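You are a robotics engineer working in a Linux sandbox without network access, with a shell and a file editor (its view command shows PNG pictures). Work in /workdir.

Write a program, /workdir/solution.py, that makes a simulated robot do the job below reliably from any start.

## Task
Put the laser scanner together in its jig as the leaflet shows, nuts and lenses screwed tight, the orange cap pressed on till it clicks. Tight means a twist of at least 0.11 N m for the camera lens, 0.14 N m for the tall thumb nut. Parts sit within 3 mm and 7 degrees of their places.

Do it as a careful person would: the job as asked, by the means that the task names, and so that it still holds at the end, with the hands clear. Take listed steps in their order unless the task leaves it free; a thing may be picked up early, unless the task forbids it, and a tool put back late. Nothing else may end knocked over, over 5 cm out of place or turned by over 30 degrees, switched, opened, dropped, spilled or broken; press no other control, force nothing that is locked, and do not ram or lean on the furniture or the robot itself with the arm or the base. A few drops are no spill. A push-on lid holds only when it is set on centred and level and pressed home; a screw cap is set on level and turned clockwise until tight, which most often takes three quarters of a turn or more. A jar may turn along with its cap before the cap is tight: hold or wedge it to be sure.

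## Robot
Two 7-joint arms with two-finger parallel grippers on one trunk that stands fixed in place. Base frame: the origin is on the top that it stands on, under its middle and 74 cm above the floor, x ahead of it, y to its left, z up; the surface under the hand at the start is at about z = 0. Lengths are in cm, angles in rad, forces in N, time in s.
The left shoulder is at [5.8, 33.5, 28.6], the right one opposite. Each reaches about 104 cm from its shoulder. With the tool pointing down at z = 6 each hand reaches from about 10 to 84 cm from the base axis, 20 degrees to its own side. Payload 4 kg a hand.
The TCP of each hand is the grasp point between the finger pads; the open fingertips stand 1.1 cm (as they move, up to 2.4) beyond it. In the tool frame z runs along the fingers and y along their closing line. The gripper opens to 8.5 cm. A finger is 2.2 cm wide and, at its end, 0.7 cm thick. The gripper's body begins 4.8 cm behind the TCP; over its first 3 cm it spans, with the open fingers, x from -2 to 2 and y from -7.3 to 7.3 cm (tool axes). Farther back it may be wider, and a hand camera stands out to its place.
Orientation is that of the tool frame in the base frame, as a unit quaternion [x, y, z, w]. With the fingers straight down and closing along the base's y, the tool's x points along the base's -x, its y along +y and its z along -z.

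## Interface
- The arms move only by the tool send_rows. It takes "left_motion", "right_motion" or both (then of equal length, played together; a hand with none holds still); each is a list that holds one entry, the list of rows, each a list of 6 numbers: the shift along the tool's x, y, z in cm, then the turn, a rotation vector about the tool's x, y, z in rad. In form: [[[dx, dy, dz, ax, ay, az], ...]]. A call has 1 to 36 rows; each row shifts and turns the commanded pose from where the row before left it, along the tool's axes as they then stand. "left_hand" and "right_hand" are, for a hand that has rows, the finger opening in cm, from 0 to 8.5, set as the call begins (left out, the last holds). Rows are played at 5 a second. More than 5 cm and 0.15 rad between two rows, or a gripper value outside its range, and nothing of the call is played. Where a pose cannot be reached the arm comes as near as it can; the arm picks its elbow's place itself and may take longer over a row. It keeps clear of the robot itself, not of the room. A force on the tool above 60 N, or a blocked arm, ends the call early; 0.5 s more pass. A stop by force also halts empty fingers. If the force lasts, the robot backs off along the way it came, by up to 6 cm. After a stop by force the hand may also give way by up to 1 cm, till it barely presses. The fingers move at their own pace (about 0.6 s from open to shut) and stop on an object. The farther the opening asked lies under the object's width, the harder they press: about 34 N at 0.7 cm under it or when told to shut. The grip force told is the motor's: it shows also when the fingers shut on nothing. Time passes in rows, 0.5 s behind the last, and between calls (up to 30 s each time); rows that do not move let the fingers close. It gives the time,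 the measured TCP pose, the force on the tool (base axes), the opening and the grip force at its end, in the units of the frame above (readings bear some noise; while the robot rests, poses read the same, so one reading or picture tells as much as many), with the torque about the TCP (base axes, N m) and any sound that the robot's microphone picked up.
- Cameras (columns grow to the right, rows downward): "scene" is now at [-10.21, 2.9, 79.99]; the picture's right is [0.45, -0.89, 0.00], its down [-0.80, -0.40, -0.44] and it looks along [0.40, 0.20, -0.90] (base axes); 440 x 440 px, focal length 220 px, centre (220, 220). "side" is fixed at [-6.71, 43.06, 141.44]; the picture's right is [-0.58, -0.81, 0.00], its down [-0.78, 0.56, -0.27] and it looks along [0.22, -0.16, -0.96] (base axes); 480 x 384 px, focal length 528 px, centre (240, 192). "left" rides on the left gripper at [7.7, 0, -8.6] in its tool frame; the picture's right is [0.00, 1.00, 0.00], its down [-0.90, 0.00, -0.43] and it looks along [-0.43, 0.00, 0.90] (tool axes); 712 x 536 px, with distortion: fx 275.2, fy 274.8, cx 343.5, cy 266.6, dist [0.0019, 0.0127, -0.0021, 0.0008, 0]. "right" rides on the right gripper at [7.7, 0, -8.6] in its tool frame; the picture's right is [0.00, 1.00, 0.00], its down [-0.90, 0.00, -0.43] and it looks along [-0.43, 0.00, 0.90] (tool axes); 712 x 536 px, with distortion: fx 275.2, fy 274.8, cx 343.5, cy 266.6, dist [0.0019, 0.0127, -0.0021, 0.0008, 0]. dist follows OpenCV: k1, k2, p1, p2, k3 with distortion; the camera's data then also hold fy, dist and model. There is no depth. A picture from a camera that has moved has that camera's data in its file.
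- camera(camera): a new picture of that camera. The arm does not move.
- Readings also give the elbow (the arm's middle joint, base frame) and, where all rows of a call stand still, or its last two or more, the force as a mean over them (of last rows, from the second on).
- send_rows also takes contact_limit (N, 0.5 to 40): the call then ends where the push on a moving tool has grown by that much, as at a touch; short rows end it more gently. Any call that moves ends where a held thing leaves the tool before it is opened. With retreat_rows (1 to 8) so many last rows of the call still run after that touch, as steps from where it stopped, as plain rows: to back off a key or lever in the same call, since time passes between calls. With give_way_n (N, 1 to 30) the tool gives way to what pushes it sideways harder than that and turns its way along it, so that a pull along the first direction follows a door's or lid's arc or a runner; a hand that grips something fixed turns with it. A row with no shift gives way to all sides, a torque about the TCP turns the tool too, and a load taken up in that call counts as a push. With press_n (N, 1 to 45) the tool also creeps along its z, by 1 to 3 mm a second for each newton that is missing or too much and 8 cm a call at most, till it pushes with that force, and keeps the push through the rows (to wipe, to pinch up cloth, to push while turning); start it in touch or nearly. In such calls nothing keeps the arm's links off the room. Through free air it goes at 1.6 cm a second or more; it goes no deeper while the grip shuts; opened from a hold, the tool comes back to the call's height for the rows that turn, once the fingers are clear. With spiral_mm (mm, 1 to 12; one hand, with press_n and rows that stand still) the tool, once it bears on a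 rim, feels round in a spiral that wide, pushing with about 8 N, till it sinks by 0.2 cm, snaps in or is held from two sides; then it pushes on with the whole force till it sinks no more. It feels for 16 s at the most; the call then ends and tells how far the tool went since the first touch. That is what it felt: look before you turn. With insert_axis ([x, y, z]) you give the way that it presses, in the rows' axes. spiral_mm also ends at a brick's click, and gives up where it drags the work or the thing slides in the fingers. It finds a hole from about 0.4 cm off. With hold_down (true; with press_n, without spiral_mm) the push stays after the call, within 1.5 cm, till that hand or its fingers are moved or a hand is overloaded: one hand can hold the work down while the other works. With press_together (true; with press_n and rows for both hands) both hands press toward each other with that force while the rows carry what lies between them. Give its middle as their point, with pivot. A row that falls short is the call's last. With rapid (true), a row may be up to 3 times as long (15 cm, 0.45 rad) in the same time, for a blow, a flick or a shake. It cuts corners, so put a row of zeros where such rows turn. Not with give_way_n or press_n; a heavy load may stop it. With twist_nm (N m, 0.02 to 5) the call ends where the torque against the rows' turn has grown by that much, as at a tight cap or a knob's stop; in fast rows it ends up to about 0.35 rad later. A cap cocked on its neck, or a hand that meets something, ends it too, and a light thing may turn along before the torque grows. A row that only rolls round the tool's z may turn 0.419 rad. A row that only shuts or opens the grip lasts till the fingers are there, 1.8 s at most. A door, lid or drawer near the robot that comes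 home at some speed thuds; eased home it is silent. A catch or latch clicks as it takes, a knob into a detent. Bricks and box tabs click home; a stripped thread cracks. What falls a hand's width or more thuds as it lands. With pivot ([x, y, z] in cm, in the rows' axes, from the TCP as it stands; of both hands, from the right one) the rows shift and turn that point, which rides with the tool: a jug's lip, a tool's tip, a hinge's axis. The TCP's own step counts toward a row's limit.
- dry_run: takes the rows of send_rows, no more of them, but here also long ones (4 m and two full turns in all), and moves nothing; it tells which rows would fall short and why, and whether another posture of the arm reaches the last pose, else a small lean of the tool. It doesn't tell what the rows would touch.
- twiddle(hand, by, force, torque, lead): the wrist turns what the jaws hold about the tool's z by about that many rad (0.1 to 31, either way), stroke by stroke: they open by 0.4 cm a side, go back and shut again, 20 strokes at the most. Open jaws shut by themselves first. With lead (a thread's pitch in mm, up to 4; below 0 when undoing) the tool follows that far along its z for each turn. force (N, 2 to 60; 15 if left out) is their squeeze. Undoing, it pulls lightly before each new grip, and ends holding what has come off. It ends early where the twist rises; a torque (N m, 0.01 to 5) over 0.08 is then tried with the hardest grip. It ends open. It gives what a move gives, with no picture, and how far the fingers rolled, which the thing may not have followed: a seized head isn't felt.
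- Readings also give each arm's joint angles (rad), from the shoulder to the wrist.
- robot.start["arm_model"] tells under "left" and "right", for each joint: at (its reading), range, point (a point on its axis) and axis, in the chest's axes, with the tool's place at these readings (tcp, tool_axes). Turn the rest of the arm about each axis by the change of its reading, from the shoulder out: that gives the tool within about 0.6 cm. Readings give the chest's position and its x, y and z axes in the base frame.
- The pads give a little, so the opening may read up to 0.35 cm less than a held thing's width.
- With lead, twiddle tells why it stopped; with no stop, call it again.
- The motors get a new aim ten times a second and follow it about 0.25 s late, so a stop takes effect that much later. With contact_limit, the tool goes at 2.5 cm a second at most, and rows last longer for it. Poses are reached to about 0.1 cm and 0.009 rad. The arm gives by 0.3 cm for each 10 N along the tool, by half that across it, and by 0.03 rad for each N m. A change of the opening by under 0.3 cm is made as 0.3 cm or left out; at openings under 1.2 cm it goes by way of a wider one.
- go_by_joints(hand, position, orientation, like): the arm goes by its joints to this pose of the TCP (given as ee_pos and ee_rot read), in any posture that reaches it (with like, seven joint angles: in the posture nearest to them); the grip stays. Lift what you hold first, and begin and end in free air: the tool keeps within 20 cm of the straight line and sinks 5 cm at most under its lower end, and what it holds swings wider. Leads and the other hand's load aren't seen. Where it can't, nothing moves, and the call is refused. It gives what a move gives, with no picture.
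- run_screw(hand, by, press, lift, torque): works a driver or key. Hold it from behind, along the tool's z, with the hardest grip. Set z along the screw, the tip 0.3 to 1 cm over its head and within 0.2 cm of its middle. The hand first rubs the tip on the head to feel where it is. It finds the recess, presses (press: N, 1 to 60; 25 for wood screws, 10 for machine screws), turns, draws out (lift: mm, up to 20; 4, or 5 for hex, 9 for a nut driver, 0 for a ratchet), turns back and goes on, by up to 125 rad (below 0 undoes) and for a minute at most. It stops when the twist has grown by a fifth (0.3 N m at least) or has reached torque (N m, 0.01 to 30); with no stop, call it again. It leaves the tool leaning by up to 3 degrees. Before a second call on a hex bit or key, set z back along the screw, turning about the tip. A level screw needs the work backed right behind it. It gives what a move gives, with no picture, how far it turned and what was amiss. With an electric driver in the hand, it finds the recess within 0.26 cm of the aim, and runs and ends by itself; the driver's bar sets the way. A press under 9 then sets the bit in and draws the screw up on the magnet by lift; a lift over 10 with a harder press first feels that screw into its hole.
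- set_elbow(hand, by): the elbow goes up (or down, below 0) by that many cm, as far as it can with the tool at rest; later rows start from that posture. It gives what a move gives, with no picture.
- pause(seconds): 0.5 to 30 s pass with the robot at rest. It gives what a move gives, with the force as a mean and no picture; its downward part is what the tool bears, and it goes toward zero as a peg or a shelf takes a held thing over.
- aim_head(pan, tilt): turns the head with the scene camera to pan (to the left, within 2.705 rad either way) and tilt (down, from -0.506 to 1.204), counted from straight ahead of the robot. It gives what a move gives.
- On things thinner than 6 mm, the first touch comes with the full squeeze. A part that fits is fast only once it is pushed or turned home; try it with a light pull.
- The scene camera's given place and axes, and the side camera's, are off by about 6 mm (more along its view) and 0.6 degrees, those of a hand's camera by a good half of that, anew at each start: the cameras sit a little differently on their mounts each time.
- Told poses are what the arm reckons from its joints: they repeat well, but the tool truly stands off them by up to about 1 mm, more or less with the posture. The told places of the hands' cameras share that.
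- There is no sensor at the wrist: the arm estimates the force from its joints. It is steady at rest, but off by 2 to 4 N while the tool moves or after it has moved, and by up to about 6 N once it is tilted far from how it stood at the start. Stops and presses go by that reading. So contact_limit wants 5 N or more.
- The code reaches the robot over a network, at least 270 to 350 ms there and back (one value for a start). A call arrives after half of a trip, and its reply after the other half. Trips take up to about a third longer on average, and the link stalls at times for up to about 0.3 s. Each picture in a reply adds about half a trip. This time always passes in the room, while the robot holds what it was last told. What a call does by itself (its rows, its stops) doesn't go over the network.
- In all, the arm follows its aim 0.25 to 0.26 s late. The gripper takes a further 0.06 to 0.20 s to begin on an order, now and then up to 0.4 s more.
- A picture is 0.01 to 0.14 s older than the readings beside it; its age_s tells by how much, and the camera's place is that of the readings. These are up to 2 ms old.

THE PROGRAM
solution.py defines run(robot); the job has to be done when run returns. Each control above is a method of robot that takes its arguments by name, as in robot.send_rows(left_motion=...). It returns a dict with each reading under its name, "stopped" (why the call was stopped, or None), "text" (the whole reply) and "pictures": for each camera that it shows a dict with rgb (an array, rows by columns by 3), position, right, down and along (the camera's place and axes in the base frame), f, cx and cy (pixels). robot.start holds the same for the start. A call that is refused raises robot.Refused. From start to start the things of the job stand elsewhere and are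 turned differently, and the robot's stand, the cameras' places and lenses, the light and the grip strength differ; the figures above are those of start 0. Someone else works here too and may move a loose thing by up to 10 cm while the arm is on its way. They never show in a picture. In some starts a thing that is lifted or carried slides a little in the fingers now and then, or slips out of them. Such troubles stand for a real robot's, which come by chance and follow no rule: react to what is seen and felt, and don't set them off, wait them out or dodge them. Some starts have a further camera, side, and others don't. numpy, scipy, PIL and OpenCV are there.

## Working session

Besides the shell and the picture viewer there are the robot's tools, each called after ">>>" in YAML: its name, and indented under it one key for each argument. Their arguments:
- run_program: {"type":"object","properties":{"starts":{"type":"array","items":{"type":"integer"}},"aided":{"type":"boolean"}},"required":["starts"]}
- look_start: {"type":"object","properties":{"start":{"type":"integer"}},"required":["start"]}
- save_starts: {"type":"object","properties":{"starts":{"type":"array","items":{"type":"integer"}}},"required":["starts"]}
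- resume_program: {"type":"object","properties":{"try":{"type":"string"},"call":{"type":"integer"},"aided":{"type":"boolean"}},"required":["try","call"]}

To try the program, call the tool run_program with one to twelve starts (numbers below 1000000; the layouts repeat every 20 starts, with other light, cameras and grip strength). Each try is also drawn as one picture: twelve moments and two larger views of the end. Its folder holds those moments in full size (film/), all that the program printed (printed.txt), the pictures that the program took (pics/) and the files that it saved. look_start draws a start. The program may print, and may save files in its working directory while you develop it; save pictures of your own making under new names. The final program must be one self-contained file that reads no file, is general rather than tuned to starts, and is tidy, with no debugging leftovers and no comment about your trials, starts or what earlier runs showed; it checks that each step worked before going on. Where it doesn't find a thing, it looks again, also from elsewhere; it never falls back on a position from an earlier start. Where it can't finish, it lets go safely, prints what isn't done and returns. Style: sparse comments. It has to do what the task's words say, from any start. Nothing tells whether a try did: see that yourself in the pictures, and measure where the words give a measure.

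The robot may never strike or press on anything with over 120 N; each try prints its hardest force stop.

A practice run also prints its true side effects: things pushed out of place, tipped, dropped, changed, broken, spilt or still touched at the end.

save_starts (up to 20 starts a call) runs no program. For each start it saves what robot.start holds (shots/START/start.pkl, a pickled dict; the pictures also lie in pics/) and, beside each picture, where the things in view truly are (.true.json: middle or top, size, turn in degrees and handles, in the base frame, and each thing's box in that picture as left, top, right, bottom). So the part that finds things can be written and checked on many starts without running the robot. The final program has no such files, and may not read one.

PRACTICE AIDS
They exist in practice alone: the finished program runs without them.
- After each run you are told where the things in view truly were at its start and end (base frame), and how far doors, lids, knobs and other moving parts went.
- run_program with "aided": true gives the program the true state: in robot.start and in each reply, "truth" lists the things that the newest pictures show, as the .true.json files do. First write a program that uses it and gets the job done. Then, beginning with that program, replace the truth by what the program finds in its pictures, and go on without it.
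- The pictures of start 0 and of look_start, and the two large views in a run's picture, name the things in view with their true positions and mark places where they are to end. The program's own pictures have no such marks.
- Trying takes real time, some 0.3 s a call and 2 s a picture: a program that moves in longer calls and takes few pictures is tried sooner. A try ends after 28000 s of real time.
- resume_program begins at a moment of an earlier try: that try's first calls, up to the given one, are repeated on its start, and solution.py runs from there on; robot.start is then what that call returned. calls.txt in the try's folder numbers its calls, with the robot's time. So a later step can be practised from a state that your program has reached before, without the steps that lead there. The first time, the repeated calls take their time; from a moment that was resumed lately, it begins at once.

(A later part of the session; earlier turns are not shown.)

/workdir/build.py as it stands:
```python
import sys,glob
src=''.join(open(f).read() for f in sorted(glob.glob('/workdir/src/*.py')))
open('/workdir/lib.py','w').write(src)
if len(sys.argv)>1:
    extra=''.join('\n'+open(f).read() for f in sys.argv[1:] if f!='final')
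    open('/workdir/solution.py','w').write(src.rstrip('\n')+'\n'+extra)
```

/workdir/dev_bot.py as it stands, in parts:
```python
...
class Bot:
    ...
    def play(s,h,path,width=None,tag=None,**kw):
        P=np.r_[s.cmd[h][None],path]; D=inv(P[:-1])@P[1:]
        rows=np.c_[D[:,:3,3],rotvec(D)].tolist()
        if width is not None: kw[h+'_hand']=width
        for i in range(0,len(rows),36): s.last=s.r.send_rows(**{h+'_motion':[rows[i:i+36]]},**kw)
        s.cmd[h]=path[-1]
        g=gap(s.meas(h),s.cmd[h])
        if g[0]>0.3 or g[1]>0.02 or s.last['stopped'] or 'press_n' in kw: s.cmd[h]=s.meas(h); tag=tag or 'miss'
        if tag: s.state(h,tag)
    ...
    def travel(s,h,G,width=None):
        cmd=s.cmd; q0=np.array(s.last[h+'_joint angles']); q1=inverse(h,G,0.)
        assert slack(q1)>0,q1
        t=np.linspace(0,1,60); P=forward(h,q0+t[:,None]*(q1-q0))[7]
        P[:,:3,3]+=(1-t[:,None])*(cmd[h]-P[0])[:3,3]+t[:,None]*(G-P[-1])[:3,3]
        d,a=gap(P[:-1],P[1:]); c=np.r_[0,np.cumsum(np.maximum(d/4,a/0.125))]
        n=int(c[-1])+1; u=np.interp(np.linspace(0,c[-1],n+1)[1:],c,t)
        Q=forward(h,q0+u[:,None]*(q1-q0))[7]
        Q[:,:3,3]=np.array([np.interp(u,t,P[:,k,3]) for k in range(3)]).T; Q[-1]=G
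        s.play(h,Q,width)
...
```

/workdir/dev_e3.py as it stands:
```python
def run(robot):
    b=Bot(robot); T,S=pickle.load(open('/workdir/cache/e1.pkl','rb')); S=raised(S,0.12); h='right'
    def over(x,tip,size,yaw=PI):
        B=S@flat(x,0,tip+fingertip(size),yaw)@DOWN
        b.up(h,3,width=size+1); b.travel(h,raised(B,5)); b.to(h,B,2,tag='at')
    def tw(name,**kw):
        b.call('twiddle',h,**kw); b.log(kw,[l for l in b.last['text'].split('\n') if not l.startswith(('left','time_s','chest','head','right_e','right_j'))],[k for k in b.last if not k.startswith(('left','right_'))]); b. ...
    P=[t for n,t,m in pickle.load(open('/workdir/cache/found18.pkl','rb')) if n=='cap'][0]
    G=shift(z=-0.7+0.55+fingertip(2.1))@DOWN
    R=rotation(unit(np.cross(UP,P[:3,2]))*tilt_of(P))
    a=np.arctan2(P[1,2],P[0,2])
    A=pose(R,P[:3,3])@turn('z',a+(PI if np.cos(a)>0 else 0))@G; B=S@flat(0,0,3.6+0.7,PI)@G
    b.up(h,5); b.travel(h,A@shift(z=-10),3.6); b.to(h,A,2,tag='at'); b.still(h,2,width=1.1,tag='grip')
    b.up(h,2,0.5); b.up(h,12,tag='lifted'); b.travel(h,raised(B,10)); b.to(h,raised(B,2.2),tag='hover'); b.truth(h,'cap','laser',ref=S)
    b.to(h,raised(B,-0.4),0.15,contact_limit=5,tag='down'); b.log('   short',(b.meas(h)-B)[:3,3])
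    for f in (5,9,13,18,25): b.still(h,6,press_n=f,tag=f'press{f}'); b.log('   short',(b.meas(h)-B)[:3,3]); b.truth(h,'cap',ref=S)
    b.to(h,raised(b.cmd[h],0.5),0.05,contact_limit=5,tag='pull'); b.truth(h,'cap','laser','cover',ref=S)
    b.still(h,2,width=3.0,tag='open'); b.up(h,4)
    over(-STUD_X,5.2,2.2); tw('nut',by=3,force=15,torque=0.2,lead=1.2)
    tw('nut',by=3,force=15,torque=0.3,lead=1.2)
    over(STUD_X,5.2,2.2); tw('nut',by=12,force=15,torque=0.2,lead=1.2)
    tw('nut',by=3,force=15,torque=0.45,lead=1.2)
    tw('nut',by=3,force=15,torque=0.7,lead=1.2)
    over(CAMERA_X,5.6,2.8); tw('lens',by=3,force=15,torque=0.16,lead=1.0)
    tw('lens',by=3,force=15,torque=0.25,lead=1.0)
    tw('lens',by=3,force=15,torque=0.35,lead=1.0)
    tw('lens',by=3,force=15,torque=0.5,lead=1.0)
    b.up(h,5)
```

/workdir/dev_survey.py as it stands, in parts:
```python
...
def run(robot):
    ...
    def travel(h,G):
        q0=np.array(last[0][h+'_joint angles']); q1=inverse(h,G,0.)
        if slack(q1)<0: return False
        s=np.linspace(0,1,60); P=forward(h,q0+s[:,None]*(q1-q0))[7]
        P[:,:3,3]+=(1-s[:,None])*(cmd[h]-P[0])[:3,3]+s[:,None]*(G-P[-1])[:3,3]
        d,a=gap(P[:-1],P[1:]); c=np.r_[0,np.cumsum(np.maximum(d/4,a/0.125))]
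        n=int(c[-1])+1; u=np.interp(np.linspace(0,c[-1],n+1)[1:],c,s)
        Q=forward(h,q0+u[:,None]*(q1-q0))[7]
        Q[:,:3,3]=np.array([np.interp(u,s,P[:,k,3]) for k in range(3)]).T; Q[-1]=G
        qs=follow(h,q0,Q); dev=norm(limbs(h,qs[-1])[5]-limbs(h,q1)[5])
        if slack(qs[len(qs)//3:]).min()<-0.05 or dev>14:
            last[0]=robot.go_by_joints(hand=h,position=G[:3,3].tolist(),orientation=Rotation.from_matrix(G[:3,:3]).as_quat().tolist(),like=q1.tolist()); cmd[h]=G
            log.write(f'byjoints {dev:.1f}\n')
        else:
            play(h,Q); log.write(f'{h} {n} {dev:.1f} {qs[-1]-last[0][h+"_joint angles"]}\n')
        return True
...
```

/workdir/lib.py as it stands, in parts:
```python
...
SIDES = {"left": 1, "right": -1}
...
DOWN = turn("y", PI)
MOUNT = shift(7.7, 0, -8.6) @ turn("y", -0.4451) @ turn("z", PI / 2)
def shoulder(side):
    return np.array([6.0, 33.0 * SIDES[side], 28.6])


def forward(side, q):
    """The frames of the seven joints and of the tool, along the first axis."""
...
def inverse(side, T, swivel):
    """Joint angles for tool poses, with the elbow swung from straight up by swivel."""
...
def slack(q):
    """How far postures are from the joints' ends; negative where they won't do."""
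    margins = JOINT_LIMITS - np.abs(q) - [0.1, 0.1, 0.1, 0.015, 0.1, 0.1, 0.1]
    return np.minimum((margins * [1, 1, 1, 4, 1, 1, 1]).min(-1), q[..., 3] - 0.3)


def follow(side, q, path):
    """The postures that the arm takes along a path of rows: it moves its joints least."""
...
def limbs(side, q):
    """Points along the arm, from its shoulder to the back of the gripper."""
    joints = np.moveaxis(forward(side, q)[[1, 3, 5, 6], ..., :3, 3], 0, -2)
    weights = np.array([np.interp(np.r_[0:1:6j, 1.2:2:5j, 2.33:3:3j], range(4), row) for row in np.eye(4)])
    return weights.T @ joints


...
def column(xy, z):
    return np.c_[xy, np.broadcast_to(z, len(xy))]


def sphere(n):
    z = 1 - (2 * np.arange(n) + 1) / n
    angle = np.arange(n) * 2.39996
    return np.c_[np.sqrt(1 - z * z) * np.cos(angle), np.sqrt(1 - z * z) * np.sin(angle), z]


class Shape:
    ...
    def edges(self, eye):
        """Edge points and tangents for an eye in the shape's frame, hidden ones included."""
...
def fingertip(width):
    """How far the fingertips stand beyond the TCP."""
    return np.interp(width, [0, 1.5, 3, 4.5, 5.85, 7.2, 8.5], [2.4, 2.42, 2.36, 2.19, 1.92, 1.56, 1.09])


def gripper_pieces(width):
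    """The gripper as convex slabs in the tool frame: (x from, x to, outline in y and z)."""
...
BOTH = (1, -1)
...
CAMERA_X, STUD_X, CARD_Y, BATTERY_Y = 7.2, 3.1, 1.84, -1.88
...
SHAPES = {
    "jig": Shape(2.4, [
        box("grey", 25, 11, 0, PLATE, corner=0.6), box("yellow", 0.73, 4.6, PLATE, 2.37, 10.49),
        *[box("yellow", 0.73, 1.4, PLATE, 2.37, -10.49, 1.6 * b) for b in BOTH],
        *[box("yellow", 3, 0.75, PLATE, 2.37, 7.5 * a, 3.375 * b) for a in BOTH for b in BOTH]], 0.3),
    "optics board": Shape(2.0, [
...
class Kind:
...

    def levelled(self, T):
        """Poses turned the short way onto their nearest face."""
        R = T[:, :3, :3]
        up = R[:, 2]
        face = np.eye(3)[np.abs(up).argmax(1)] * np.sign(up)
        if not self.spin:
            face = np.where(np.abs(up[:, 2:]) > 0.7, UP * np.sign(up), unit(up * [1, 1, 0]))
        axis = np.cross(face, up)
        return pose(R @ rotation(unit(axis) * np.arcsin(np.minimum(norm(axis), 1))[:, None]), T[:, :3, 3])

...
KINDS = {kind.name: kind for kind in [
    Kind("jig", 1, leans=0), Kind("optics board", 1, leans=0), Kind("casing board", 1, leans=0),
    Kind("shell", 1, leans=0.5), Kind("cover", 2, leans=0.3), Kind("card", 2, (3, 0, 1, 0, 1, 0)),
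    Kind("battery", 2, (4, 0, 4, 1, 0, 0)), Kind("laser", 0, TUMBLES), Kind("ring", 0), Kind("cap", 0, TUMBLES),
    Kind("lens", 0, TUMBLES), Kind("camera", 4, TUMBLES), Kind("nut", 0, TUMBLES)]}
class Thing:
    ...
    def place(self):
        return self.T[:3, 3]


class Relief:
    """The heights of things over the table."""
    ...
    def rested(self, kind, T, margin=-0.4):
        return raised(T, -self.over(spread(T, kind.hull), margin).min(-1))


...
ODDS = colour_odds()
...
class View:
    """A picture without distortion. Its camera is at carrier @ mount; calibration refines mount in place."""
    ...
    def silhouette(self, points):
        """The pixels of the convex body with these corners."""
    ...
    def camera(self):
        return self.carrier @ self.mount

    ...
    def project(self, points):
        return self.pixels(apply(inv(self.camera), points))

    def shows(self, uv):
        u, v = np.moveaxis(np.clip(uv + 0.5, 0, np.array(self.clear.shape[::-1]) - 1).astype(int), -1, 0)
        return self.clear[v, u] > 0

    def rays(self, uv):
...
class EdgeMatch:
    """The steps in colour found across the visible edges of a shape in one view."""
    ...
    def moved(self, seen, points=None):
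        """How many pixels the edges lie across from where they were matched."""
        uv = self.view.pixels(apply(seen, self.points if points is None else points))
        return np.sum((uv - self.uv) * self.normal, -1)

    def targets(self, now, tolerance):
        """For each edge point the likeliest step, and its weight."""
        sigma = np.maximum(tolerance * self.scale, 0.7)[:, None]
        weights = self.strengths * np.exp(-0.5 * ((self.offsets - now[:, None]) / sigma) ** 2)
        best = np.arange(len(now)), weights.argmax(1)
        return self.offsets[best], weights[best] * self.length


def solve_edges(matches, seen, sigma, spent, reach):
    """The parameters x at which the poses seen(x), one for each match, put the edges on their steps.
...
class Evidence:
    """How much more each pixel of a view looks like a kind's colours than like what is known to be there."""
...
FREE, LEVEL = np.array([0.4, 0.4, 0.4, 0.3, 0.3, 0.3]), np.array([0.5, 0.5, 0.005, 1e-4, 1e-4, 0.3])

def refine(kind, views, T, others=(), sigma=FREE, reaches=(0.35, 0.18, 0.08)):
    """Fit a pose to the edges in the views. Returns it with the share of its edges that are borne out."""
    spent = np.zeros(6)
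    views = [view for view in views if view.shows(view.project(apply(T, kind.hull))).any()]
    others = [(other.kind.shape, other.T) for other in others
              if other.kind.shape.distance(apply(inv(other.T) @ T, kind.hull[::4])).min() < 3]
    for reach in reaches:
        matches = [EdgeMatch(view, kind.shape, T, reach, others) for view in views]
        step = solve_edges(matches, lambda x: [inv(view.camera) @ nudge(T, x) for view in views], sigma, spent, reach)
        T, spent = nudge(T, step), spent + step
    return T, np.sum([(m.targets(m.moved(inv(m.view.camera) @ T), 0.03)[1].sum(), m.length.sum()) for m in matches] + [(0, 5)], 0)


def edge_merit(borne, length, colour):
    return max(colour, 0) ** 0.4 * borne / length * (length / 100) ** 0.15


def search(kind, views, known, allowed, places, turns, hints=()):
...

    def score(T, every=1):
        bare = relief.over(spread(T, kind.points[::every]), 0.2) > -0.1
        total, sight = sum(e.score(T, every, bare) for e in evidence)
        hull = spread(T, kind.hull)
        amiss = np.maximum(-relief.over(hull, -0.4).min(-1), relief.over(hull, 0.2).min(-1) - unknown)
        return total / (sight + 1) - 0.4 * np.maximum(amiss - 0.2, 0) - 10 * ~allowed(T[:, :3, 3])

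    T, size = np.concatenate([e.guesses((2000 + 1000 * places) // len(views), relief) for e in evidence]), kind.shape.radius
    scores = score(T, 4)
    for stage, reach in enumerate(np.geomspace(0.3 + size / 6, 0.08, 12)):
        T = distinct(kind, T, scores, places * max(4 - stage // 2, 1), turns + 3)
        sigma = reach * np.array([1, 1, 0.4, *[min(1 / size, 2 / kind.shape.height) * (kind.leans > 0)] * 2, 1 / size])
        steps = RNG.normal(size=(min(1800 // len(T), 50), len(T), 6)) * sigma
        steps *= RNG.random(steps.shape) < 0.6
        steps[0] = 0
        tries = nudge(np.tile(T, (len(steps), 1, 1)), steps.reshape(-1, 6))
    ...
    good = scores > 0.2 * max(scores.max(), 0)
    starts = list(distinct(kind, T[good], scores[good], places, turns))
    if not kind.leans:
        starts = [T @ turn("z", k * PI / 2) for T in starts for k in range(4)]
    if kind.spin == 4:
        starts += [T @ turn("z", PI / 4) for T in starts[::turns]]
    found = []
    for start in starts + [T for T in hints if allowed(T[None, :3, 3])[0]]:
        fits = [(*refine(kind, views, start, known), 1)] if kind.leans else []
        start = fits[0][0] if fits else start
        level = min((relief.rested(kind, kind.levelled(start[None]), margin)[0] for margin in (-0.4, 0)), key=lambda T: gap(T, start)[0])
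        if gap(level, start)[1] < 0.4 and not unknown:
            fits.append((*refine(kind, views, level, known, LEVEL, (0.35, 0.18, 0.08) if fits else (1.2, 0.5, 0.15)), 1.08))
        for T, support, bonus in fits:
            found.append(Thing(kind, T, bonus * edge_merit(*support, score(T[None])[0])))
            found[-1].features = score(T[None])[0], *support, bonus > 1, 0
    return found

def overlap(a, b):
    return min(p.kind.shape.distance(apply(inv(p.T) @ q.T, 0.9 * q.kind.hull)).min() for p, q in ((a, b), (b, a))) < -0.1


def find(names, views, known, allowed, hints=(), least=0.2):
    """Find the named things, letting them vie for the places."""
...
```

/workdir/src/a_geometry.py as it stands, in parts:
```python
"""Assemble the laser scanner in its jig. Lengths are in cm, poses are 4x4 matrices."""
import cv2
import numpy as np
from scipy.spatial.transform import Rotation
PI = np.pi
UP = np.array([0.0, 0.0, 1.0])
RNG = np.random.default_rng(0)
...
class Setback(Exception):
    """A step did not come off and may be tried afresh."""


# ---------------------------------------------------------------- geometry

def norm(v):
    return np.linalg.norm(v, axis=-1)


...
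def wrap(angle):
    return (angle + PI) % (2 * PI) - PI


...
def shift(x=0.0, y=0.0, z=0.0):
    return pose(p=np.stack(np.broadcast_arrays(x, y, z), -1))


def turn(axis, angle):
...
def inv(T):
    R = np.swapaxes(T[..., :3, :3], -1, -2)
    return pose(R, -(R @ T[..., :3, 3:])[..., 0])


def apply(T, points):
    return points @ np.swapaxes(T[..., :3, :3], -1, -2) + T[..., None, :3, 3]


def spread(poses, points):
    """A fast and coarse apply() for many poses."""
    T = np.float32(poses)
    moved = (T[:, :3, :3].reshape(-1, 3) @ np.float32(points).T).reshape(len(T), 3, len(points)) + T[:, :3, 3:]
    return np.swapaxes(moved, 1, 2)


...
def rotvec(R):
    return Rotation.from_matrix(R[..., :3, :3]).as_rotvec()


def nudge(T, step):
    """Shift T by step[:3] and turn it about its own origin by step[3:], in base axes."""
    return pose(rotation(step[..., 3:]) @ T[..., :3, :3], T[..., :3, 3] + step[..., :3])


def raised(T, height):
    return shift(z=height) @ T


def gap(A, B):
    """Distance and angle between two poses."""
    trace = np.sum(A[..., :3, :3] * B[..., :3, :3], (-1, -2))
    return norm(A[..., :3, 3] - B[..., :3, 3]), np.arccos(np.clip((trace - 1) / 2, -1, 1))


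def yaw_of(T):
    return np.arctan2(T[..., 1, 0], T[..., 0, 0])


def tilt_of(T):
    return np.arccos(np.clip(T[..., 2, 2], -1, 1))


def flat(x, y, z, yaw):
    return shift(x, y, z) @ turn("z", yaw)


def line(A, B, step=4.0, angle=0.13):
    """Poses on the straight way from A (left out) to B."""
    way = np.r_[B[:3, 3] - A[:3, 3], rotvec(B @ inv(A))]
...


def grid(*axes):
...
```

```bash
cd /workdir && python - <<'EOF'
p='src/e_vision.py'; s=open(p).read()
a=s.index('def refine(kind'); b=s.index('def edge_merit')
s=s[:a]+'''def refine(things, views, others=(), sigma=FREE, reaches=(0.35, 0.18, 0.08), axes=np.eye(3)):
    """Fit things as one body to the edges in the views, with sigma along the axes.

    Returns the motion that does it, and the lengths of their edges borne out and in sight.
    """
    frame, motion, spent, pairs = pose(axes, things[0].place), np.eye(4), np.zeros(6), []
    for thing in things:
        hull = apply(thing.T, thing.kind.hull)
        near = [other for other in [*things, *others] if other is not thing
                and other.kind.shape.distance(apply(inv(other.T), hull[::4])).min() < 3]
        pairs += [(view, thing, near) for view in views if view.shows(view.project(hull)).any()]

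    def after(step):
        return frame @ nudge(np.eye(4), spent + step) @ inv(frame)

    for reach in reaches:
        matches = [EdgeMatch(view, thing.kind.shape, motion @ thing.T, reach,
                             [(other.kind.shape, motion @ other.T if other in things else other.T) for other in near])
                   for view, thing, near in pairs]
        bodies = [(inv(view.camera), thing.T) for view, thing, _ in pairs]
        step = solve_edges(matches, lambda x: [A @ M @ T for M in [after(x)] for A, T in bodies], sigma, spent, reach)
        motion, spent = after(step), spent + step
    support = [(match.targets(match.moved(A @ motion @ T), 0.03)[1].sum(), match.length.sum())
               for match, (A, T) in zip(matches, bodies)]
    return motion, np.sum(support + [(0, 5)], 0)


def calibrate(jig, views, mounts):
    """Fit the jig and the hand cameras' mounts together."""
    sigma, spent = np.array([0.5, 0.5, 0.05] + [0.3, 0.3, 0.4, 0.006, 0.006, 0.006] * len(mounts)), 0
    columns = {id(mount): slice(3 + 6 * i, 9 + 6 * i) for i, mount in enumerate(mounts)}

    def seen(x):
        T = jig.T @ flat(x[:, 0], x[:, 1], 0, x[:, 2])
        return [inv(view.carrier @ nudge(view.mount, x[:, columns[id(view.mount)]])) @ T for view in views]

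    for reach in (0.8, 0.5, 0.3, 0.12, 0.08):
        step = solve_edges([EdgeMatch(view, jig.kind.shape, jig.T, reach) for view in views], seen, sigma, spent, reach)
        jig.T, spent = jig.T @ flat(step[0], step[1], 0, step[2]), spent + step
        for mount in mounts:
            mount[:] = nudge(mount, step[columns[id(mount)]])


'''+s[b:]
a=s.index('def edge_merit'); b=s.index('    T, size = np.concatenate')
s=s[:a]+'''class Judge:
    """Rates poses of a kind by the colours and edges in some views, among the things that are known."""

    def __init__(self, kind, views, known, allowed=lambda places: places[:, 2] < np.inf, resting=True):
        self.kind, self.views, self.known, self.allowed = kind, views, known, allowed
        self.relief = Relief(known if kind.leans and resting else [])
        self.evidence = [Evidence(view, kind, known, allowed) for view in views]
        self.leeway = 1.6 * (kind.leans and not any("board" in thing.kind.name for thing in known)) if resting else np.inf

    def score(self, T, every=1):
        bare = self.relief.over(spread(T, self.kind.points[::every]), 0.2) > -0.1
        total, sight = sum(evidence.score(T, every, bare) for evidence in self.evidence)
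        hull = spread(T, self.kind.hull)
        amiss = np.maximum(-self.relief.over(hull, -0.4).min(-1), self.relief.over(hull, 0.2).min(-1) - self.leeway)
        return total / (sight + 1) - 0.4 * np.maximum(amiss - 0.2, 0) - 10 * ~self.allowed(T[:, :3, 3])

    def fit(self, T, *how):
        """The thing at the best pose near T, with its merit."""
        motion, (borne, length) = refine([Thing(self.kind, T)], self.views, self.known, *how)
        T = motion @ T
        colour = max(self.score(T[None])[0], 0)
        return Thing(self.kind, T, colour ** 0.4 * borne / length * (length / 100) ** 0.15 * self.kind.odds(T))


def search(kind, views, known, allowed, places, turns, hints=()):
    """Look for a kind by its colours, then by its edges. Returns candidates with their merits."""
    judge = Judge(kind, views, known, allowed)
    relief, score = judge.relief, judge.score
'''+s[b:]
s=s.replace("relief) for e in evidence]), kind","relief) for e in judge.evidence]), kind")
a=s.index('        fits = [(*refine'); b=s.index('def overlap')
s=s[:a]+'''        if kind.leans:
            found.append(judge.fit(start))
            start = found[-1].T
        level = min((relief.rested(kind, kind.levelled(start[None]), margin)[0] for margin in (-0.4, 0)),
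                    key=lambda T: gap(T, start)[0])
        if gap(level, start)[1] < 0.4 and not judge.leeway:
            found.append(judge.fit(level, LEVEL, (0.35, 0.18, 0.08) if kind.leans else (1.2, 0.5, 0.15)))
            found[-1].merit *= 1.08
    return found


'''+s[b:]
s=s.replace('''    def shows(self, uv):
        u, v = np.moveaxis(np.clip(uv + 0.5, 0, np.array(self.clear.shape[::-1]) - 1).astype(int), -1, 0)
        return self.clear[v, u] > 0
''','''    def index(self, uv):
        return tuple(np.moveaxis(np.clip(uv[..., ::-1] + 0.5, 0, np.array(self.clear.shape) - 1).astype(int), -1, 0))

    def shows(self, uv):
        return self.clear[self.index(uv)] > 0
''')
open(p,'w').write(s)
p='src/d_parts.py'; s=open(p).read()
s=s.replace('''    def levelled(self, T):''','''    def odds(self, T):
        """A discount on lying upside down, for kinds that hardly ever do."""
        return 0.7 if T[2, 2] < -0.7 and not self.faces[1] and len(self.alikes) <= max(self.spin, 1) else 1.0

    def levelled(self, T):''')
open(p,'w').write(s)
EOF
cat > src/f_room.py <<'EOF'


# ---------------------------------------------------------------- the room

BALL = sphere(30)
MAST = np.array([[-1.0, 0, 0], [-10, 0, 80]])
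PILLARS = {side: shoulder(side) * np.array([[1, 1, 0], [1, 1, 1]]) for side in SIDES}
LEAFLET_WIDTH, LEAFLET_DEPTH, LEAFLET_HEIGHT, LEAFLET_LEAN = 42, 19.3, 26.5, 13.5


def to_segment(points, ends):
    way = ends[1] - ends[0]
    return norm(points - ends[0] - np.clip((points - ends[0]) @ way / (way @ way), 0, 1)[..., None] * way)


def hide_rod(view, ends, radius):
    view.hide(np.concatenate([end + radius * BALL for end in ends]))


class Room:
    """The table and the leaflet, from where the green mat shows. Walls stand at the far and the left edge."""
    XS, YS = np.arange(-15, 95), np.arange(-85, 115)

    def __init__(self, views):
        ground = column(np.transpose(grid(self.XS, self.YS)), 0).reshape(len(self.XS), -1, 3)
        seen = green = 0
        for view in views:
            index = view.index(view.project(ground))
            shown = view.clear[index] > 0
            seen, green = seen + shown, green + (shown & (ODDS[:2, view.codes[index]].max(0) > 0.4))
        self.bare = green > 0.6 * seen
        mat = cv2.morphologyEx(np.uint8(green > 0.15 * seen), cv2.MORPH_OPEN, np.ones((3, 3)))
        rows, columns = self.XS[mat.sum(1) > 20], self.YS[mat.sum(0) > 12]
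        if len(rows) < 30 or len(columns) < 30:
            raise Setback("the table is not to be seen")
        self.far, self.right, self.left = rows.max(), columns.min(), columns.max()

        covered = np.float32(np.where(mat, -1, seen > 0) * (self.YS >= self.right) * (self.YS <= self.left))
        pattern = np.pad(np.ones((7, LEAFLET_WIDTH + 1), np.float32), ((3, 0), (5, 5)), constant_values=-1)
        fit = cv2.filter2D(covered, -1, pattern, anchor=(pattern.shape[1] // 2, 3))
        fit[np.abs(self.XS - (self.far - LEAFLET_DEPTH - 1)) > 4] = -np.inf
        i, j = np.unravel_index(fit.argmax(), fit.shape)
        self.leaflet = np.array([self.XS[i] - 0.5, self.YS[j], 0])

    def mask(self, view):
        """Leave only the table in a view."""
        view.clear &= view.silhouette(np.transpose(grid([-2.0, self.far], [self.right - 1, self.left], [0, 9.0])))
        side = [(-0.5, 0), (LEAFLET_DEPTH + 1, 0), (LEAFLET_LEAN, LEAFLET_HEIGHT + 1)]
        view.hide(self.leaflet + [(x, b * (LEAFLET_WIDTH / 2 + 1), z) for x, z in side for b in BOTH])
        return view

    def is_bare(self, points):
        i, j = (np.clip(np.round(points[..., k] - axis[0]), 0, len(axis) - 1).astype(int) for k, axis in enumerate((self.XS, self.YS)))
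        return self.bare[i, j]

    def distance(self, points):
        """How far points are from the walls, the shelf over the table, the leaflet and the camera's mast."""
        x, y, z = np.moveaxis(points, -1, 0)
        ahead, aside = self.leaflet[0] - x, np.abs(y - self.leaflet[1])
        face = (ahead * LEAFLET_HEIGHT + z * LEAFLET_LEAN) / np.hypot(LEAFLET_HEIGHT, LEAFLET_LEAN)
        leaflet = np.maximum(np.maximum(face, z - LEAFLET_HEIGHT), aside - LEAFLET_WIDTH / 2)
        shelf = np.maximum(self.far - 33 - x, 0.9 * (60 - z + 0.45 * (self.far - x)))
        return np.min([self.far - 1.5 - x, self.left - 1.5 - y, leaflet, shelf, to_segment(points, MAST) - 5], 0)


# ---------------------------------------------------------------- moving the arms

def hand_balls(width):
    """Balls in the tool frame that cover the gripper: x, y, z and radius."""
    fingers = [(0, b * (width / 2 + 0.5), fingertip(width) - z, r) for b in BOTH for z, r in ((0.7, 1.3), (3.0, 1.8))]
    wide = [(x, b * y, z, r) for b in BOTH for x, y, z, r in ((0, 4.8, -5.5, 2.6), (5.8, 2.7, -14.8, 2.8))]
    return np.array(fingers + wide + [(0, 0, -10, 4.3), (8.1, 0, -9.9, 2.8), (-4.4, 0, -9.8, 2.6)])


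@functools.lru_cache(None)
def hand_points(width):
    """Points on the fingers' ends, and coarser ones on the rest of the gripper."""
    fine, coarse = [], []
    for number, (x0, x1, corners) in enumerate(gripper_pieces(width)):
        points, spacing = (fine, 0.45) if number in (0, 1, 4, 5) else (coarse, 1.1)
        for a, b in zip(corners, np.roll(corners, 1, 0)):
            for y, z in np.linspace(a, b, int(norm(b - a) / spacing) + 1, endpoint=False):
                points += [(x, y, z) for x in np.linspace(x0, x1, int((x1 - x0) / spacing) + 2)]
    fine = np.array(fine)
    return fine[fine[:, 2] > fingertip(width) - 3], np.array(coarse)


class Arm:
    """One arm. Its tool is truly at aim, the commanded pose, nudged by error, which pictures tell."""

    def __init__(self, robot, side):
        self.robot, self.side, self.mount = robot, side, MOUNT.copy()
        self.held, self.grip, self.heard = None, None, ""
        self.read(robot.start)
        self.aim, self.error, self.lag = self.measured, np.zeros(6), np.zeros(3)

    def read(self, reply):
        self.measured = pose(Rotation.from_quat(reply[self.side + "_ee_rot"]).as_matrix(), reply[self.side + "_ee_pos"])
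        self.q, self.width = np.array(reply[self.side + "_joint angles"]), reply[self.side + "_width"]

    @property
    def pose(self):
        return nudge(self.aim, self.error)

    def call(self, control, aim=None, **arguments):
        """Run a control that should end at aim, or anywhere if that is None."""
        try:
            reply = getattr(self.robot, control)(**arguments)
        except self.robot.Refused as refusal:
            raise Setback(f"the {self.side} arm refused: {refusal}") from None
        self.read(reply)
        self.heard += "".join(text for text in reply["text"].splitlines() if text.startswith("heard"))
        self.stopped = reply["stopped"] or ""
        distance, angle = gap(self.measured, self.aim if aim is None else aim)
        self.arrived = aim is not None and not self.stopped and distance < 0.45 and angle < 0.035
        if self.arrived:
            self.aim, self.lag = aim, (self.measured - aim)[:3, 3]
        else:
            self.aim = pose((self.measured if angle > 0.02 else self.aim if aim is None else aim)[:3, :3], self.measured[:3, 3] - self.lag)
        if self.held and ("left the" in self.stopped or self.width < self.grip.width / 2 - 0.3):
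            raise Slip(f"the {self.held.kind.name} slipped out")
        return reply

    def rows(self, rows, aim=None, **options):
        return self.call("send_rows", aim, **{self.side + "_motion": [np.asarray(rows).tolist()]}, **options)

    def move(self, target, step=3.0, touch=None, opening=None):
        """Go straight to the target. With touch, stop at that force and tell whether it got there."""
        path = np.r_[[self.aim], line(self.aim, nudge(target, -self.error), step)]
        steps = inv(path[:-1]) @ path[1:]
        rows = np.c_[steps[:, :3, 3], rotvec(steps)]
        options = {"contact_limit": touch} if touch else {}
        if opening is not None:
            options[self.side + "_hand"] = opening
        for start in range(0, len(rows), 36):
            self.rows(rows[start:start + 36], path[min(start + 36, len(rows))], **options)
            if not self.arrived and not touch:
                raise Setback(f"the {self.side} arm fell short: {self.stopped}")
            if not self.arrived:
                break
        return self.arrived

    def swing(self, posture, target):
        """Go by the joints."""
        quaternion = Rotation.from_matrix(target[:3, :3]).as_quat()
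        self.error = np.zeros(6)
        self.call("go_by_joints", target, hand=self.side, position=target[:3, 3].tolist(), orientation=quaternion.tolist(),
                  like=posture.tolist())
        if not self.arrived:
            raise Setback(f"the {self.side} arm fell short: {self.stopped}")

    def set_jaws(self, opening):
        self.rows(np.zeros((2, 6)), self.aim, **{self.side + "_hand": float(min(opening, 8.5))})

    def press(self, force, **options):
        """Push straight down."""
        down = (-self.aim[2, :3]).tolist()
        self.rows(np.zeros((7, 6)), press_n=force, **({"insert_axis": down} if down[2] < 0.995 else {}), **options)

    def balls(self):
        hand = hand_balls(self.width)
        return np.r_[column(limbs(self.side, self.q), 5.0), column(apply(self.aim, hand[:, :3]), hand[:, 3])]

    def hide(self, view, own):
        joints = forward(self.side, self.q)[[1, 3, 5, 7], :3, 3]
        for ends, radius in zip([PILLARS[self.side], *zip(joints, joints[1:])], (6, 6.5) if own else (6, 6.5, 6.5, 10)):
            hide_rod(view, ends, radius)
EOF
python - <<'EOF'
p='/workdir/src/a_geometry.py'; s=open(p).read()
s=s.replace('import cv2\n','import functools\nfrom collections import namedtuple\n\nimport cv2\n')
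s=s.replace('''tried afresh."""
''','''tried afresh."""


class Slip(Setback):
    """What was held has left the fingers."""
''')
open(p,'w').write(s)
EOF
cat > src/g_plan.py <<'EOF'


# ---------------------------------------------------------------- planning

class Grip:
    """The tool poses, in a kind's frame, at which the pads close on a patch of two opposite sides."""

    def __init__(self, name, width, span, z0, z1, azimuth=0.0):
        self.kind, self.width, self.axes = KINDS[name], width, turn("z", azimuth)
        lean, across, depth = grid(np.radians(np.arange(-180, 180, 7.5)), np.arange(-2, 3) * 0.4, np.arange(-0.3, 1.5, 0.13))
        tip, middle = fingertip(width), self.axes @ shift(z=(z0 + z1 - self.kind.shape.height) / 2)
        tools = middle @ turn("y", lean) @ DOWN @ shift(across, 0, depth - tip)

        def on_pad(points):
            x, _, z = np.moveaxis(spread(inv(tools), points), -1, 0)
            return x, z, np.minimum(1.1 - np.abs(x), tip - z)

        u, v = grid(np.linspace(-span, span, 7 if span else 1), np.linspace(z0 - z1, z1 - z0, 17) / 2)
        x, z, bite = on_pad(apply(middle, np.c_[u, 0 * u, v]))
        extent = np.hypot(*[np.maximum(np.where(bite > 0.1, a, -9).max(1) - np.where(bite > 0.1, a, 9).min(1), 0) for a in (x, z)])
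        wider = self.kind.hull[np.abs(self.kind.hull @ self.axes[:3, 1]) > width / 2 + 0.1]
        good = (extent > 0.45) & (bite.max(1) > 0.3) & (on_pad(wider)[2] < -0.2).all(1)
        self.tools, self.lean, self.across = tools[good], lean[good], across[good]
        self.cost = 0.6 / extent[good] + 0.3 / bite.max(1)[good] + 0.15 * np.abs(self.across)
        self.tips = self.tools[:, 2, 3] - tip + self.kind.shape.height / 2
        self.turns = self.kind.alikes if self.kind.spin else turn("z", np.arange(24) * PI / 12)

    def faces(self):
        """The ways to set the kind down with the jaws level, each at its height."""
        turns = self.axes @ turn("y", np.arange(4) * PI / 2) @ inv(self.axes)
        height = -apply(turns, self.kind.skin[:, :3])[..., 2].min(1)
        return raised(turns, height)[height < 2.6]


GRIPS = [
    Grip("shell", 5.8, 1.6, 0, 1.33), Grip("shell", 5.8, 1.6, 0, 1.33, PI), Grip("cover", 5.8, 1.6, 0, 2.2),
    Grip("card", 0.3, 1.6, 0.8, 2.5), Grip("card", 7.6, 0.15, 0, 2.5, PI / 2),
    Grip("battery", 1.0, 1.6, 0.4, 2.5), Grip("battery", 7.0, 0.5, 0, 2.5, PI / 2),
    Grip("laser", 1.22, 0, 2.55, 4.2), Grip("laser", 1.8, 0, 0, 2.55), Grip("camera", 3.0, 1.5, 0, 2.55),
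    Grip("nut", 2.2, 0, 1.15, 2.3), Grip("ring", 4.2, 0, 0, 0.9), Grip("cap", 2.1, 0, 0, 1.4), Grip("lens", 2.8, 0, 0.82, 3.3)]

# Thread length and pitch, the torque to ask for, and how high over the part's foot the fingers sweep clear.
Thread = namedtuple("Thread", "length pitch torque tips")
THREADS = {"nut": Thread(0.7, 0.1, 0.28, 1.25), "lens": Thread(0.35, 0.125, 0.24, 2.1)}

Move = namedtuple("Move", "cost arm grip hold pick play outcome")
Stance = namedtuple("Stance", "tool q")
RELEASE = 0.8
FLAT = Relief([])


def finger_cost(tools, width, opening, relief):
    """The cost of how near the gripper comes to the things; infinite where it would touch them."""
    cost, index = np.full(len(tools), np.inf), np.flatnonzero(tools[:, 2, 2] < -0.5)
    (shut, _), (wide, body) = hand_points(width), hand_points(min(opening, 8.5))
    fingers = np.r_[shut, wide]
    for points, margin, least in ((shut[shut[:, 2] > fingertip(width) - 0.01], 0.2, 0.09), (fingers, 0.2, 0.09), (body, 0.6, 0.5)):
        if len(index):
            over = np.concatenate([relief.over(spread(part, points), margin).min(-1)
                                   for part in np.array_split(tools[index], len(index) // 500 + 1)])
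            cost[index] = np.where(over > least, 0.06 / np.clip(over, 0.01, 0.4) if points is not body else
                                   cost[index] + 0.5 / np.clip(over, 0.01, 2), np.inf)
            index = index[over > least]
    for margin in (0.4, 0.8) if len(index) else ():
        cost[index] += 0.35 * (relief.over(spread(tools[index], fingers[::3]), margin).min(-1) < 0.05)
    return cost


class Planner:
    """Works out postures, ways and grasps among the things that are known."""

    def __init__(self, arms):
        self.arms, self.room, self.fixed, self.placed, self.loose = arms, None, [], [], []

    def things(self, *without):
        return [thing for thing in self.fixed + self.placed + self.loose if thing not in without]

    def other(self, arm):
        return next(other for other in self.arms if other is not arm)

    def clearance(self, arm, q, tools, width, obstacles):
        """How far postures keep from the room, the table, the pillars and these balls."""
        hand = hand_balls(width)
        points = np.concatenate([limbs(arm.side, q), apply(tools, hand[:, :3])], 1)
        count = points.shape[1] - len(hand)
        distance = np.minimum(self.room.distance(points), to_segment(points, PILLARS[self.other(arm).side]) - 5)
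        distance[:, 6:] = np.minimum(distance[:, 6:], to_segment(points[:, 6:], PILLARS[arm.side]) - 6)
        distance[:, :count] = np.minimum(distance[:, :count], points[:, :count, 2] - 3)
        for *centre, radius in obstacles:
            distance = np.minimum(distance, norm(points - centre) - radius - 2)
        return (distance - np.r_[np.full(count, 4.8), hand[:, 3]]).min(1)

    def postures(self, arm, tools, width, obstacles=None):
        """The best posture for each tool pose and its cost; the other arm is taken to be parked."""
        obstacles = self.other(arm).parked if obstacles is None else obstacles
        best, cost = np.zeros((len(tools), 7)), np.full(len(tools), np.inf)
        for swivel in (0, 0.35, -0.35, 0.7, -0.7):
            index = np.flatnonzero(cost > 0.6 + abs(swivel))
            q = inverse(arm.side, tools[index], swivel)
            index, q = index[slack(q) > 0], q[slack(q) > 0]
            if len(index):
                free = self.clearance(arm, q, tools[index], width, obstacles)
                new = (1.2 * abs(swivel) + 2 * np.maximum(0.3 - slack(q), 0) + 0.05 * q[:, 6] ** 2 + 0.25 * np.maximum(5 - free, 0)
                       + 3 * np.maximum(0.3 - np.abs(q[:, 5]), 0) * np.abs(q[:, 4]) + np.where(free > 0.8, 0, np.inf))
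                better = new < cost[index]
                best[index[better]], cost[index[better]] = q[better], new[better]
        return best, cost

    def is_free(self, arm, q, tools, relief, margin):
        """Whether a path keeps off everything, or at least comes no nearer than it is at its ends."""
        room = self.clearance(arm, q, tools, arm.width, self.other(arm).balls())
        points = np.r_[hand_points(round(arm.width, 1))[0][::4], hand_points(round(arm.width, 1))[1][::2]]
        if arm.held:
            points = np.r_[points, apply(arm.held.T, arm.held.kind.hull)]
        over = relief.over(spread(tools, points), 1.6).min(-1)
        return over.min() > margin and all(values.min() > min(least, values[0] - 0.3 * least, values[-1] - 0.3 * least)
                                           for values, least in ((room, 2.0), (slack(q), 0.01)))

    def route(self, arm, stance):
        """Straight up, over by the joints, straight down: as low as is safe. Returns the stances to swing through."""
        relief, ends = Relief(self.things()), [Stance(arm.aim, arm.q), stance]
        for floor in (0, 9, 12, 16, 21, 27, 33):
            lifted = []
            for tool, q in ends:
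                path = line(tool, raised(tool, max(floor - tool[2, 3], 0)), 2.0)
                postures = np.r_[[q], follow(arm.side, q, path)]
                if self.is_free(arm, postures, np.r_[[tool], path], relief, -np.inf):
                    lifted.append(Stance(path[-1], postures[-1]))
            if len(lifted) < 2:
                continue
            for via in [], [arm.home], *([q] for q in self.vias(arm)):
                corners = [lifted[0].q, *via, lifted[1].q]
                q = np.concatenate([np.linspace(a, b, 30) for a, b in zip(corners, corners[1:])])
                if (not via or floor >= 16) and self.is_free(arm, q, forward(arm.side, q)[7], relief, 2.0):
                    legs = np.concatenate([np.linspace(a, b, int(np.abs(b - a)[:6].max() / 1.2) + 2)[1:] for a, b in zip(corners, corners[1:])])
                    return [lifted[0], *map(Stance, forward(arm.side, legs[:-1])[7], legs[:-1]), lifted[1]]
        raise Setback(f"there is no free way for the {arm.side} arm")

    def vias(self, arm):
        x, y, yaw = grid([30, 38], [0, 15, 35], [PI - 1.3, PI, PI + 1.3])
        q, cost = self.postures(arm, flat(x, y * SIDES[arm.side], 24, yaw) @ DOWN, arm.width)
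        return q[np.isfinite(cost)]

    def parking(self, arm):
        """A stance at the arm's own side of the table."""
        x, y, z, yaw = grid([14, 22, 30, 36], np.arange(36, 70, 4), [22, 28], PI + np.arange(-3, 4) * 0.5)
        tools = flat(x, y * SIDES[arm.side], z, yaw) @ DOWN
        q, cost = self.postures(arm, tools, 8.5, [])
        best = (cost - 0.06 * y + 0.01 * x).argmin()
        return Stance(tools[best], q[best])

    def vantage(self, arm, aim, eyes, yaw=None):
        """The cost and the stances of one tool orientation that put the camera at these places around the aim."""
        yaws, pitch, roll, scale = grid(np.arange(16) * PI / 8, [0, 0.3, -0.3, 0.55, -0.55], [0, 0.3, -0.3, 0.55, -0.55], [1, 1.3])
        R = (turn("z", yaws) @ DOWN @ turn("y", pitch) @ turn("x", roll))[:, None, :3, :3]
        offsets = scale[:, None, None] * np.multiply(eyes, [1, 1, -1]) - MOUNT[:3, 3]
        tools = pose(R, aim + (R @ offsets[..., None])[..., 0]).reshape(-1, 4, 4)
        q, cost = self.postures(arm, tools, 8.5)
        over = Relief(self.things()).over(spread(tools, np.concatenate(hand_points(8.5))[::4]), 1.6).min(-1)
        cost = np.where((over > 2.5) & (tools[:, 2, 3] > 8.5), cost, np.inf) + 0.25 * np.abs(q - arm.q).max(1)
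        cost = cost.reshape(len(R), -1).max(1) + 1.5 * np.hypot(pitch, roll) + 4 * (scale - 1) + RNG.uniform(0, 0.15, len(R))
        best = (cost + (0 if yaw is None else 2 * np.abs(wrap(yaws - yaw)))).argmin()
        chosen = slice(best * len(eyes), (best + 1) * len(eyes))
        return cost[best], list(map(Stance, tools[chosen], q[chosen]))

    def reaches(self, arms, grip, holds, frames, opening, relief):
        """For each arm and hold the least cost over the frames, with the frame's number and the stance."""
        tools = (frames @ holds[:, None]).reshape(-1, 4, 4)
        fingers = finger_cost(tools, grip.width, opening, relief)
        index = np.flatnonzero(np.isfinite(fingers))
        for arm in arms:
            q, cost = np.zeros((len(tools), 7)), fingers.copy()
            q[index], strain = self.postures(arm, tools[index], opening)
            cost[index] += strain + RNG.uniform(0, 0.1, len(index))
            cost = cost.reshape(len(holds), len(frames)) + 0.6 * (frames[:, :3, 2] @ frames[0, :3, 2] < -0.99) * (len(frames) == 4)
            number = cost.argmin(1)
            best = np.arange(len(holds)) * len(frames) + number
            yield cost.min(1), number, Stance(tools[best], q[best])

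    def seatings(self, kind, seat):
        """For each grip and arm the holds with which the kind can be put in its seat, and their costs."""
        relief, found = Relief(self.fixed + self.placed), []
        for grip in (grip for grip in GRIPS if grip.kind is kind):
            fit = np.abs(grip.lean) < 0.55
            if kind.name in (*THREADS, "cap"):
                fit = (grip.lean == 0) & (grip.across == 0) & (grip.tips > (THREADS[kind.name].tips if kind.name in THREADS else 0.4))
            holds, cost = grip.tools[fit], (grip.cost + 2 * np.abs(grip.lean) + 0.5 * np.abs(grip.across) + 1.5 * (grip.width > 6))[fit]
            frames = seat @ grip.turns[grip.turns[:, 2, 2] > 0][::1 if kind.spin else 2]
            for arm, (strain, _, _) in zip(self.arms, self.reaches(self.arms, grip, holds, frames, grip.width + RELEASE, relief)):
                best = np.argsort(cost + strain)[:min(np.isfinite(strain).sum(), 150)]
                if len(best):
                    found.append((grip, arm, holds[best], (cost + strain)[best]))
        return found

    def picks(self, thing, grip, arm, holds, costs, play, relief):
        """Moves that pick the thing up with one of the holds, the best first."""
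        frames = thing.T @ grip.turns
        if not thing.kind.spin:
            frames = thing.T @ turn("z", np.arctan2(thing.T[2, 1], thing.T[2, 0])) @ grip.turns
        (strain, _, picks), = self.reaches([arm], grip, holds, frames, grip.width + play, relief)
        costs = costs + strain + 0.5 * np.abs(picks.tool[:, 2, 1]) + 0.3 * arm.is_parked
        return [Move(costs[i], arm, grip, holds[i], Stance(picks.tool[i], picks.q[i]), play, None)
                for i in np.argsort(costs) if np.isfinite(costs[i])]

    def spot(self, arm, grip, hold, face, start, relief, takers):
        """The cost and stance of the best place in the open to set a thing down, within the takers' reach."""
        room, count = self.room, 1500
        goals = flat(RNG.uniform(10, room.far - 20, count), RNG.uniform(room.right + 9, room.left - 12, count), 0,
                     RNG.uniform(-PI, PI, count)) @ face
        hull = spread(goals, grip.kind.hull[::3])
        goals = goals[(relief.over(hull * [1, 1, 0], 3.0).min(-1) > -0.05) & room.is_bare(hull).all(-1)]
        cost = finger_cost(goals @ hold, grip.width, grip.width + 1.4, relief) + 0.02 * norm(goals[:, :3, 3] - start)
        for taker in takers[:1]:
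            cost += 0.2 * np.min([np.maximum(np.abs(norm((goals[:, :3, 3] - shoulder(t.side))[:, :2]) - 45) - 14, 0) for t in takers], 0)
        index = np.argsort(cost)[:min(np.isfinite(cost).sum(), 250)]
        q, strain = self.postures(arm, goals[index] @ hold, grip.width + 1.4)
        if not np.isfinite(strain).any():
            return np.inf, None
        best = (cost[index] + strain).argmin()
        return cost[index[best]] + strain[best], Stance(goals[index[best]] @ hold, q[best])

    def detours(self, thing, relief, play, takers, upright):
        """Moves that set the thing down in the open: upright, or else on some other face."""
        moves = []
        for grip in (grip for grip in GRIPS if grip.kind is thing.kind):
            for face in grip.faces():
                if (face[2, 2] > 0.9) != upright or face[2, 2] < min(thing.T[2, 2] - 0.5, -0.5):
                    continue
                cost = grip.cost + finger_cost(face @ grip.tools, grip.width, grip.width + 1.4, FLAT) + tilt_of(face)
                order = np.argsort(cost)[:np.isfinite(cost).sum()]
                order = np.array([i for lean in set(grip.lean[order]) for i in order[grip.lean[order] == lean][:14]], int)
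                for arm in self.arms if len(order) else ():
                    for move in self.picks(thing, grip, arm, grip.tools[order], cost[order], play, relief)[:12:4]:
                        cost_there, stance = self.spot(arm, grip, move.hold, face, thing.place, relief, takers)
                        if stance:
                            moves.append(move._replace(cost=move.cost + cost_there, outcome=stance))
        return sorted(moves, key=lambda move: move.cost)

    def plan(self, thing, seat):
        """The first move on the way to the seat: straight there, or by way of the table."""
        relief, seatings = Relief(self.things(thing)), self.seatings(thing.kind, seat)
        takers = list({arm: None for _, arm, _, _ in seatings})

        def first(thing, stops, play):
            if not stops:
                moves = [move for way in seatings for move in self.picks(thing, *way, play, relief)[:1]]
                return min(moves, key=lambda move: move.cost, default=None)
            for move in self.detours(thing, relief, play, takers, stops == 1)[:4]:
                if first(Thing(thing.kind, move.outcome.tool @ inv(move.hold)), stops - 1, 1.4):
                    return move

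        for stops, play in ((0, 1.4), (0, 0.8), (1, 1.4), (1, 0.8), (2, 1.4), (2, 0.8), (3, 0.8)) if seatings else ():
            move = first(thing, stops, play)
            if move:
                return move
EOF
cat > src/h_job.py <<'EOF'


# ---------------------------------------------------------------- the job

# In the leaflet's order. Places are in the shell's frame from its underside; entry is how far a part goes in.
Step = namedtuple("Step", "name x y foot entry host")
STEPS = [
    Step("shell", 0, 0, 0, 0.9, "jig"), Step("card", 0, CARD_Y, 0.35, 0.9, "shell"), Step("battery", 0, BATTERY_Y, 0.35, 0.9, "shell"),
    Step("laser", 0, 0, 0.4, 1.0, "shell"), *[Step("camera", CAMERA_X * a, 0, 0.4, 0.95, "shell") for a in BOTH],
    Step("cover", 0, 0, 1.4, 2.0, "shell"), *[Step("nut", STUD_X * a, 0, 3.6, 1.4, "shell") for a in BOTH],
    *[Step("ring", CAMERA_X * a, 0, 3.6, 1.0, "camera") for a in BOTH], Step("cap", 0, 0, 3.7, 0.9, "laser"),
    *[Step("lens", CAMERA_X * a, 0, 3.9, 0.7, "camera") for a in BOTH]]
UNDERSIDE = 1.5
SEARCH_ORDER = [("shell", "cover"), ("card", "battery"), ("laser", "ring", "cap"), ("lens", "camera", "nut")]
CLOSE_EYES = [(2, -9, 18), (2, 9, 18), (12, 0, 17)]
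SNUG = np.array([0.12, 0.12, 0.04, 0.015, 0.015, 0.02])


def within(place, radius):
    return lambda places: norm((places - place)[:, :2]) < radius


class Job(Planner):
    def __init__(self, robot):
        super().__init__([Arm(robot, side) for side in SIDES])
        self.robot, self.duds = robot, []

    # ---- getting about

    def travel(self, arm, stance, opening=None):
        if not self.other(arm).is_parked:
            self.park(self.other(arm))
        arm.is_parked = False
        self.fly(arm, stance, opening)

    def fly(self, arm, stance, opening=None):
        if opening is not None and abs(arm.width - opening) > 0.25:
            arm.set_jaws(opening)
        above, *swings = self.route(arm, stance)
        if gap(above.tool, arm.aim)[0] > 0.1:
            arm.move(nudge(above.tool, arm.error))
        for tool, q in swings:
            arm.swing(q, tool)
        if gap(arm.aim, stance.tool)[0] > 0.1:
            arm.move(stance.tool)

    def park(self, arm):
        self.fly(arm, arm.parking)
        arm.is_parked = True

    def backed(self, arm, stance, motion):
        """The stance after a straight move from it."""
        tool = shift(*motion) @ stance.tool
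        return Stance(tool, follow(arm.side, stance.q, line(stance.tool, tool))[-1])

    # ---- looking

    def view(self, picture, arm=None):
        view = View(picture) if arm is None else View(picture, arm.mount, arm.width)
        hide_rod(view, MAST * [[1], [0.8]], 6)
        for each in self.arms:
            each.hide(view, each is arm)
        return view

    def picture(self, arm, masked=True):
        view = self.view(self.robot.camera(camera=arm.side)["pictures"][arm.side], arm)
        arm.error = np.r_[(view.carrier - arm.aim)[:3, 3], rotvec(view.carrier @ inv(arm.aim))]
        return self.room.mask(view) if masked else view

    def look(self, aim, eyes, arm=None, yaw=None, masked=True):
        """Pictures of the aim from these places around it, by this arm if it can."""
        options = []
        for each in sorted(self.arms, key=lambda each: (each is not arm, each.is_parked)):
            cost, stances = self.vantage(each, aim, eyes, yaw)
            options.append((cost + 1.5 * len(options), len(options), each, stances))
            if cost < 2.5:
                break
        cost, _, arm, stances = min(options)
        views = []
        for stance in stances if np.isfinite(cost) else ():
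            self.travel(arm, stance, 8.5)
            views.append(self.picture(arm, masked))
        return views

    def sweep(self, masked=True, again=False):
        """Pictures from along the table, each half by its own arm."""
        room, views = self.room, []
        ys = np.linspace(room.right + 18, room.left - 16, 9) + again * RNG.uniform(-4, 4)
        for arm in sorted(self.arms, key=lambda arm: arm.is_parked):
            sign = SIDES[arm.side]
            for i, y in enumerate(sorted((y for y in ys if (y - 12) * sign > 0), key=lambda y: -y * sign)):
                x = (room.far - 8) / 2 + (RNG.uniform(-12, 12) if again else 7 * (-1) ** i)
                yaw = RNG.uniform(PI / 2, 3 * PI / 2) if again else PI + sign * PI / 2
                try:
                    views += self.look(np.array([x, y, 0]), [(6, 0, 30)], arm, yaw, masked)
                except Setback:
                    continue
        return views

    def on_table(self, places):
        x, y, _ = places.T
        return (x > 0) & (x < self.room.far - 1) & (y > self.room.right) & (y < self.room.left)

    def missing(self):
        return [step.name for step in STEPS[len(self.placed):]]

    def recognise(self, views, groups, names, hints=()):
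        for group in groups:
            wanted = [name for name in names if name in group]
            for _ in range(2):
                found = find(wanted, views, self.things() + self.duds, self.on_table, hints) if wanted else []
                for thing in found:
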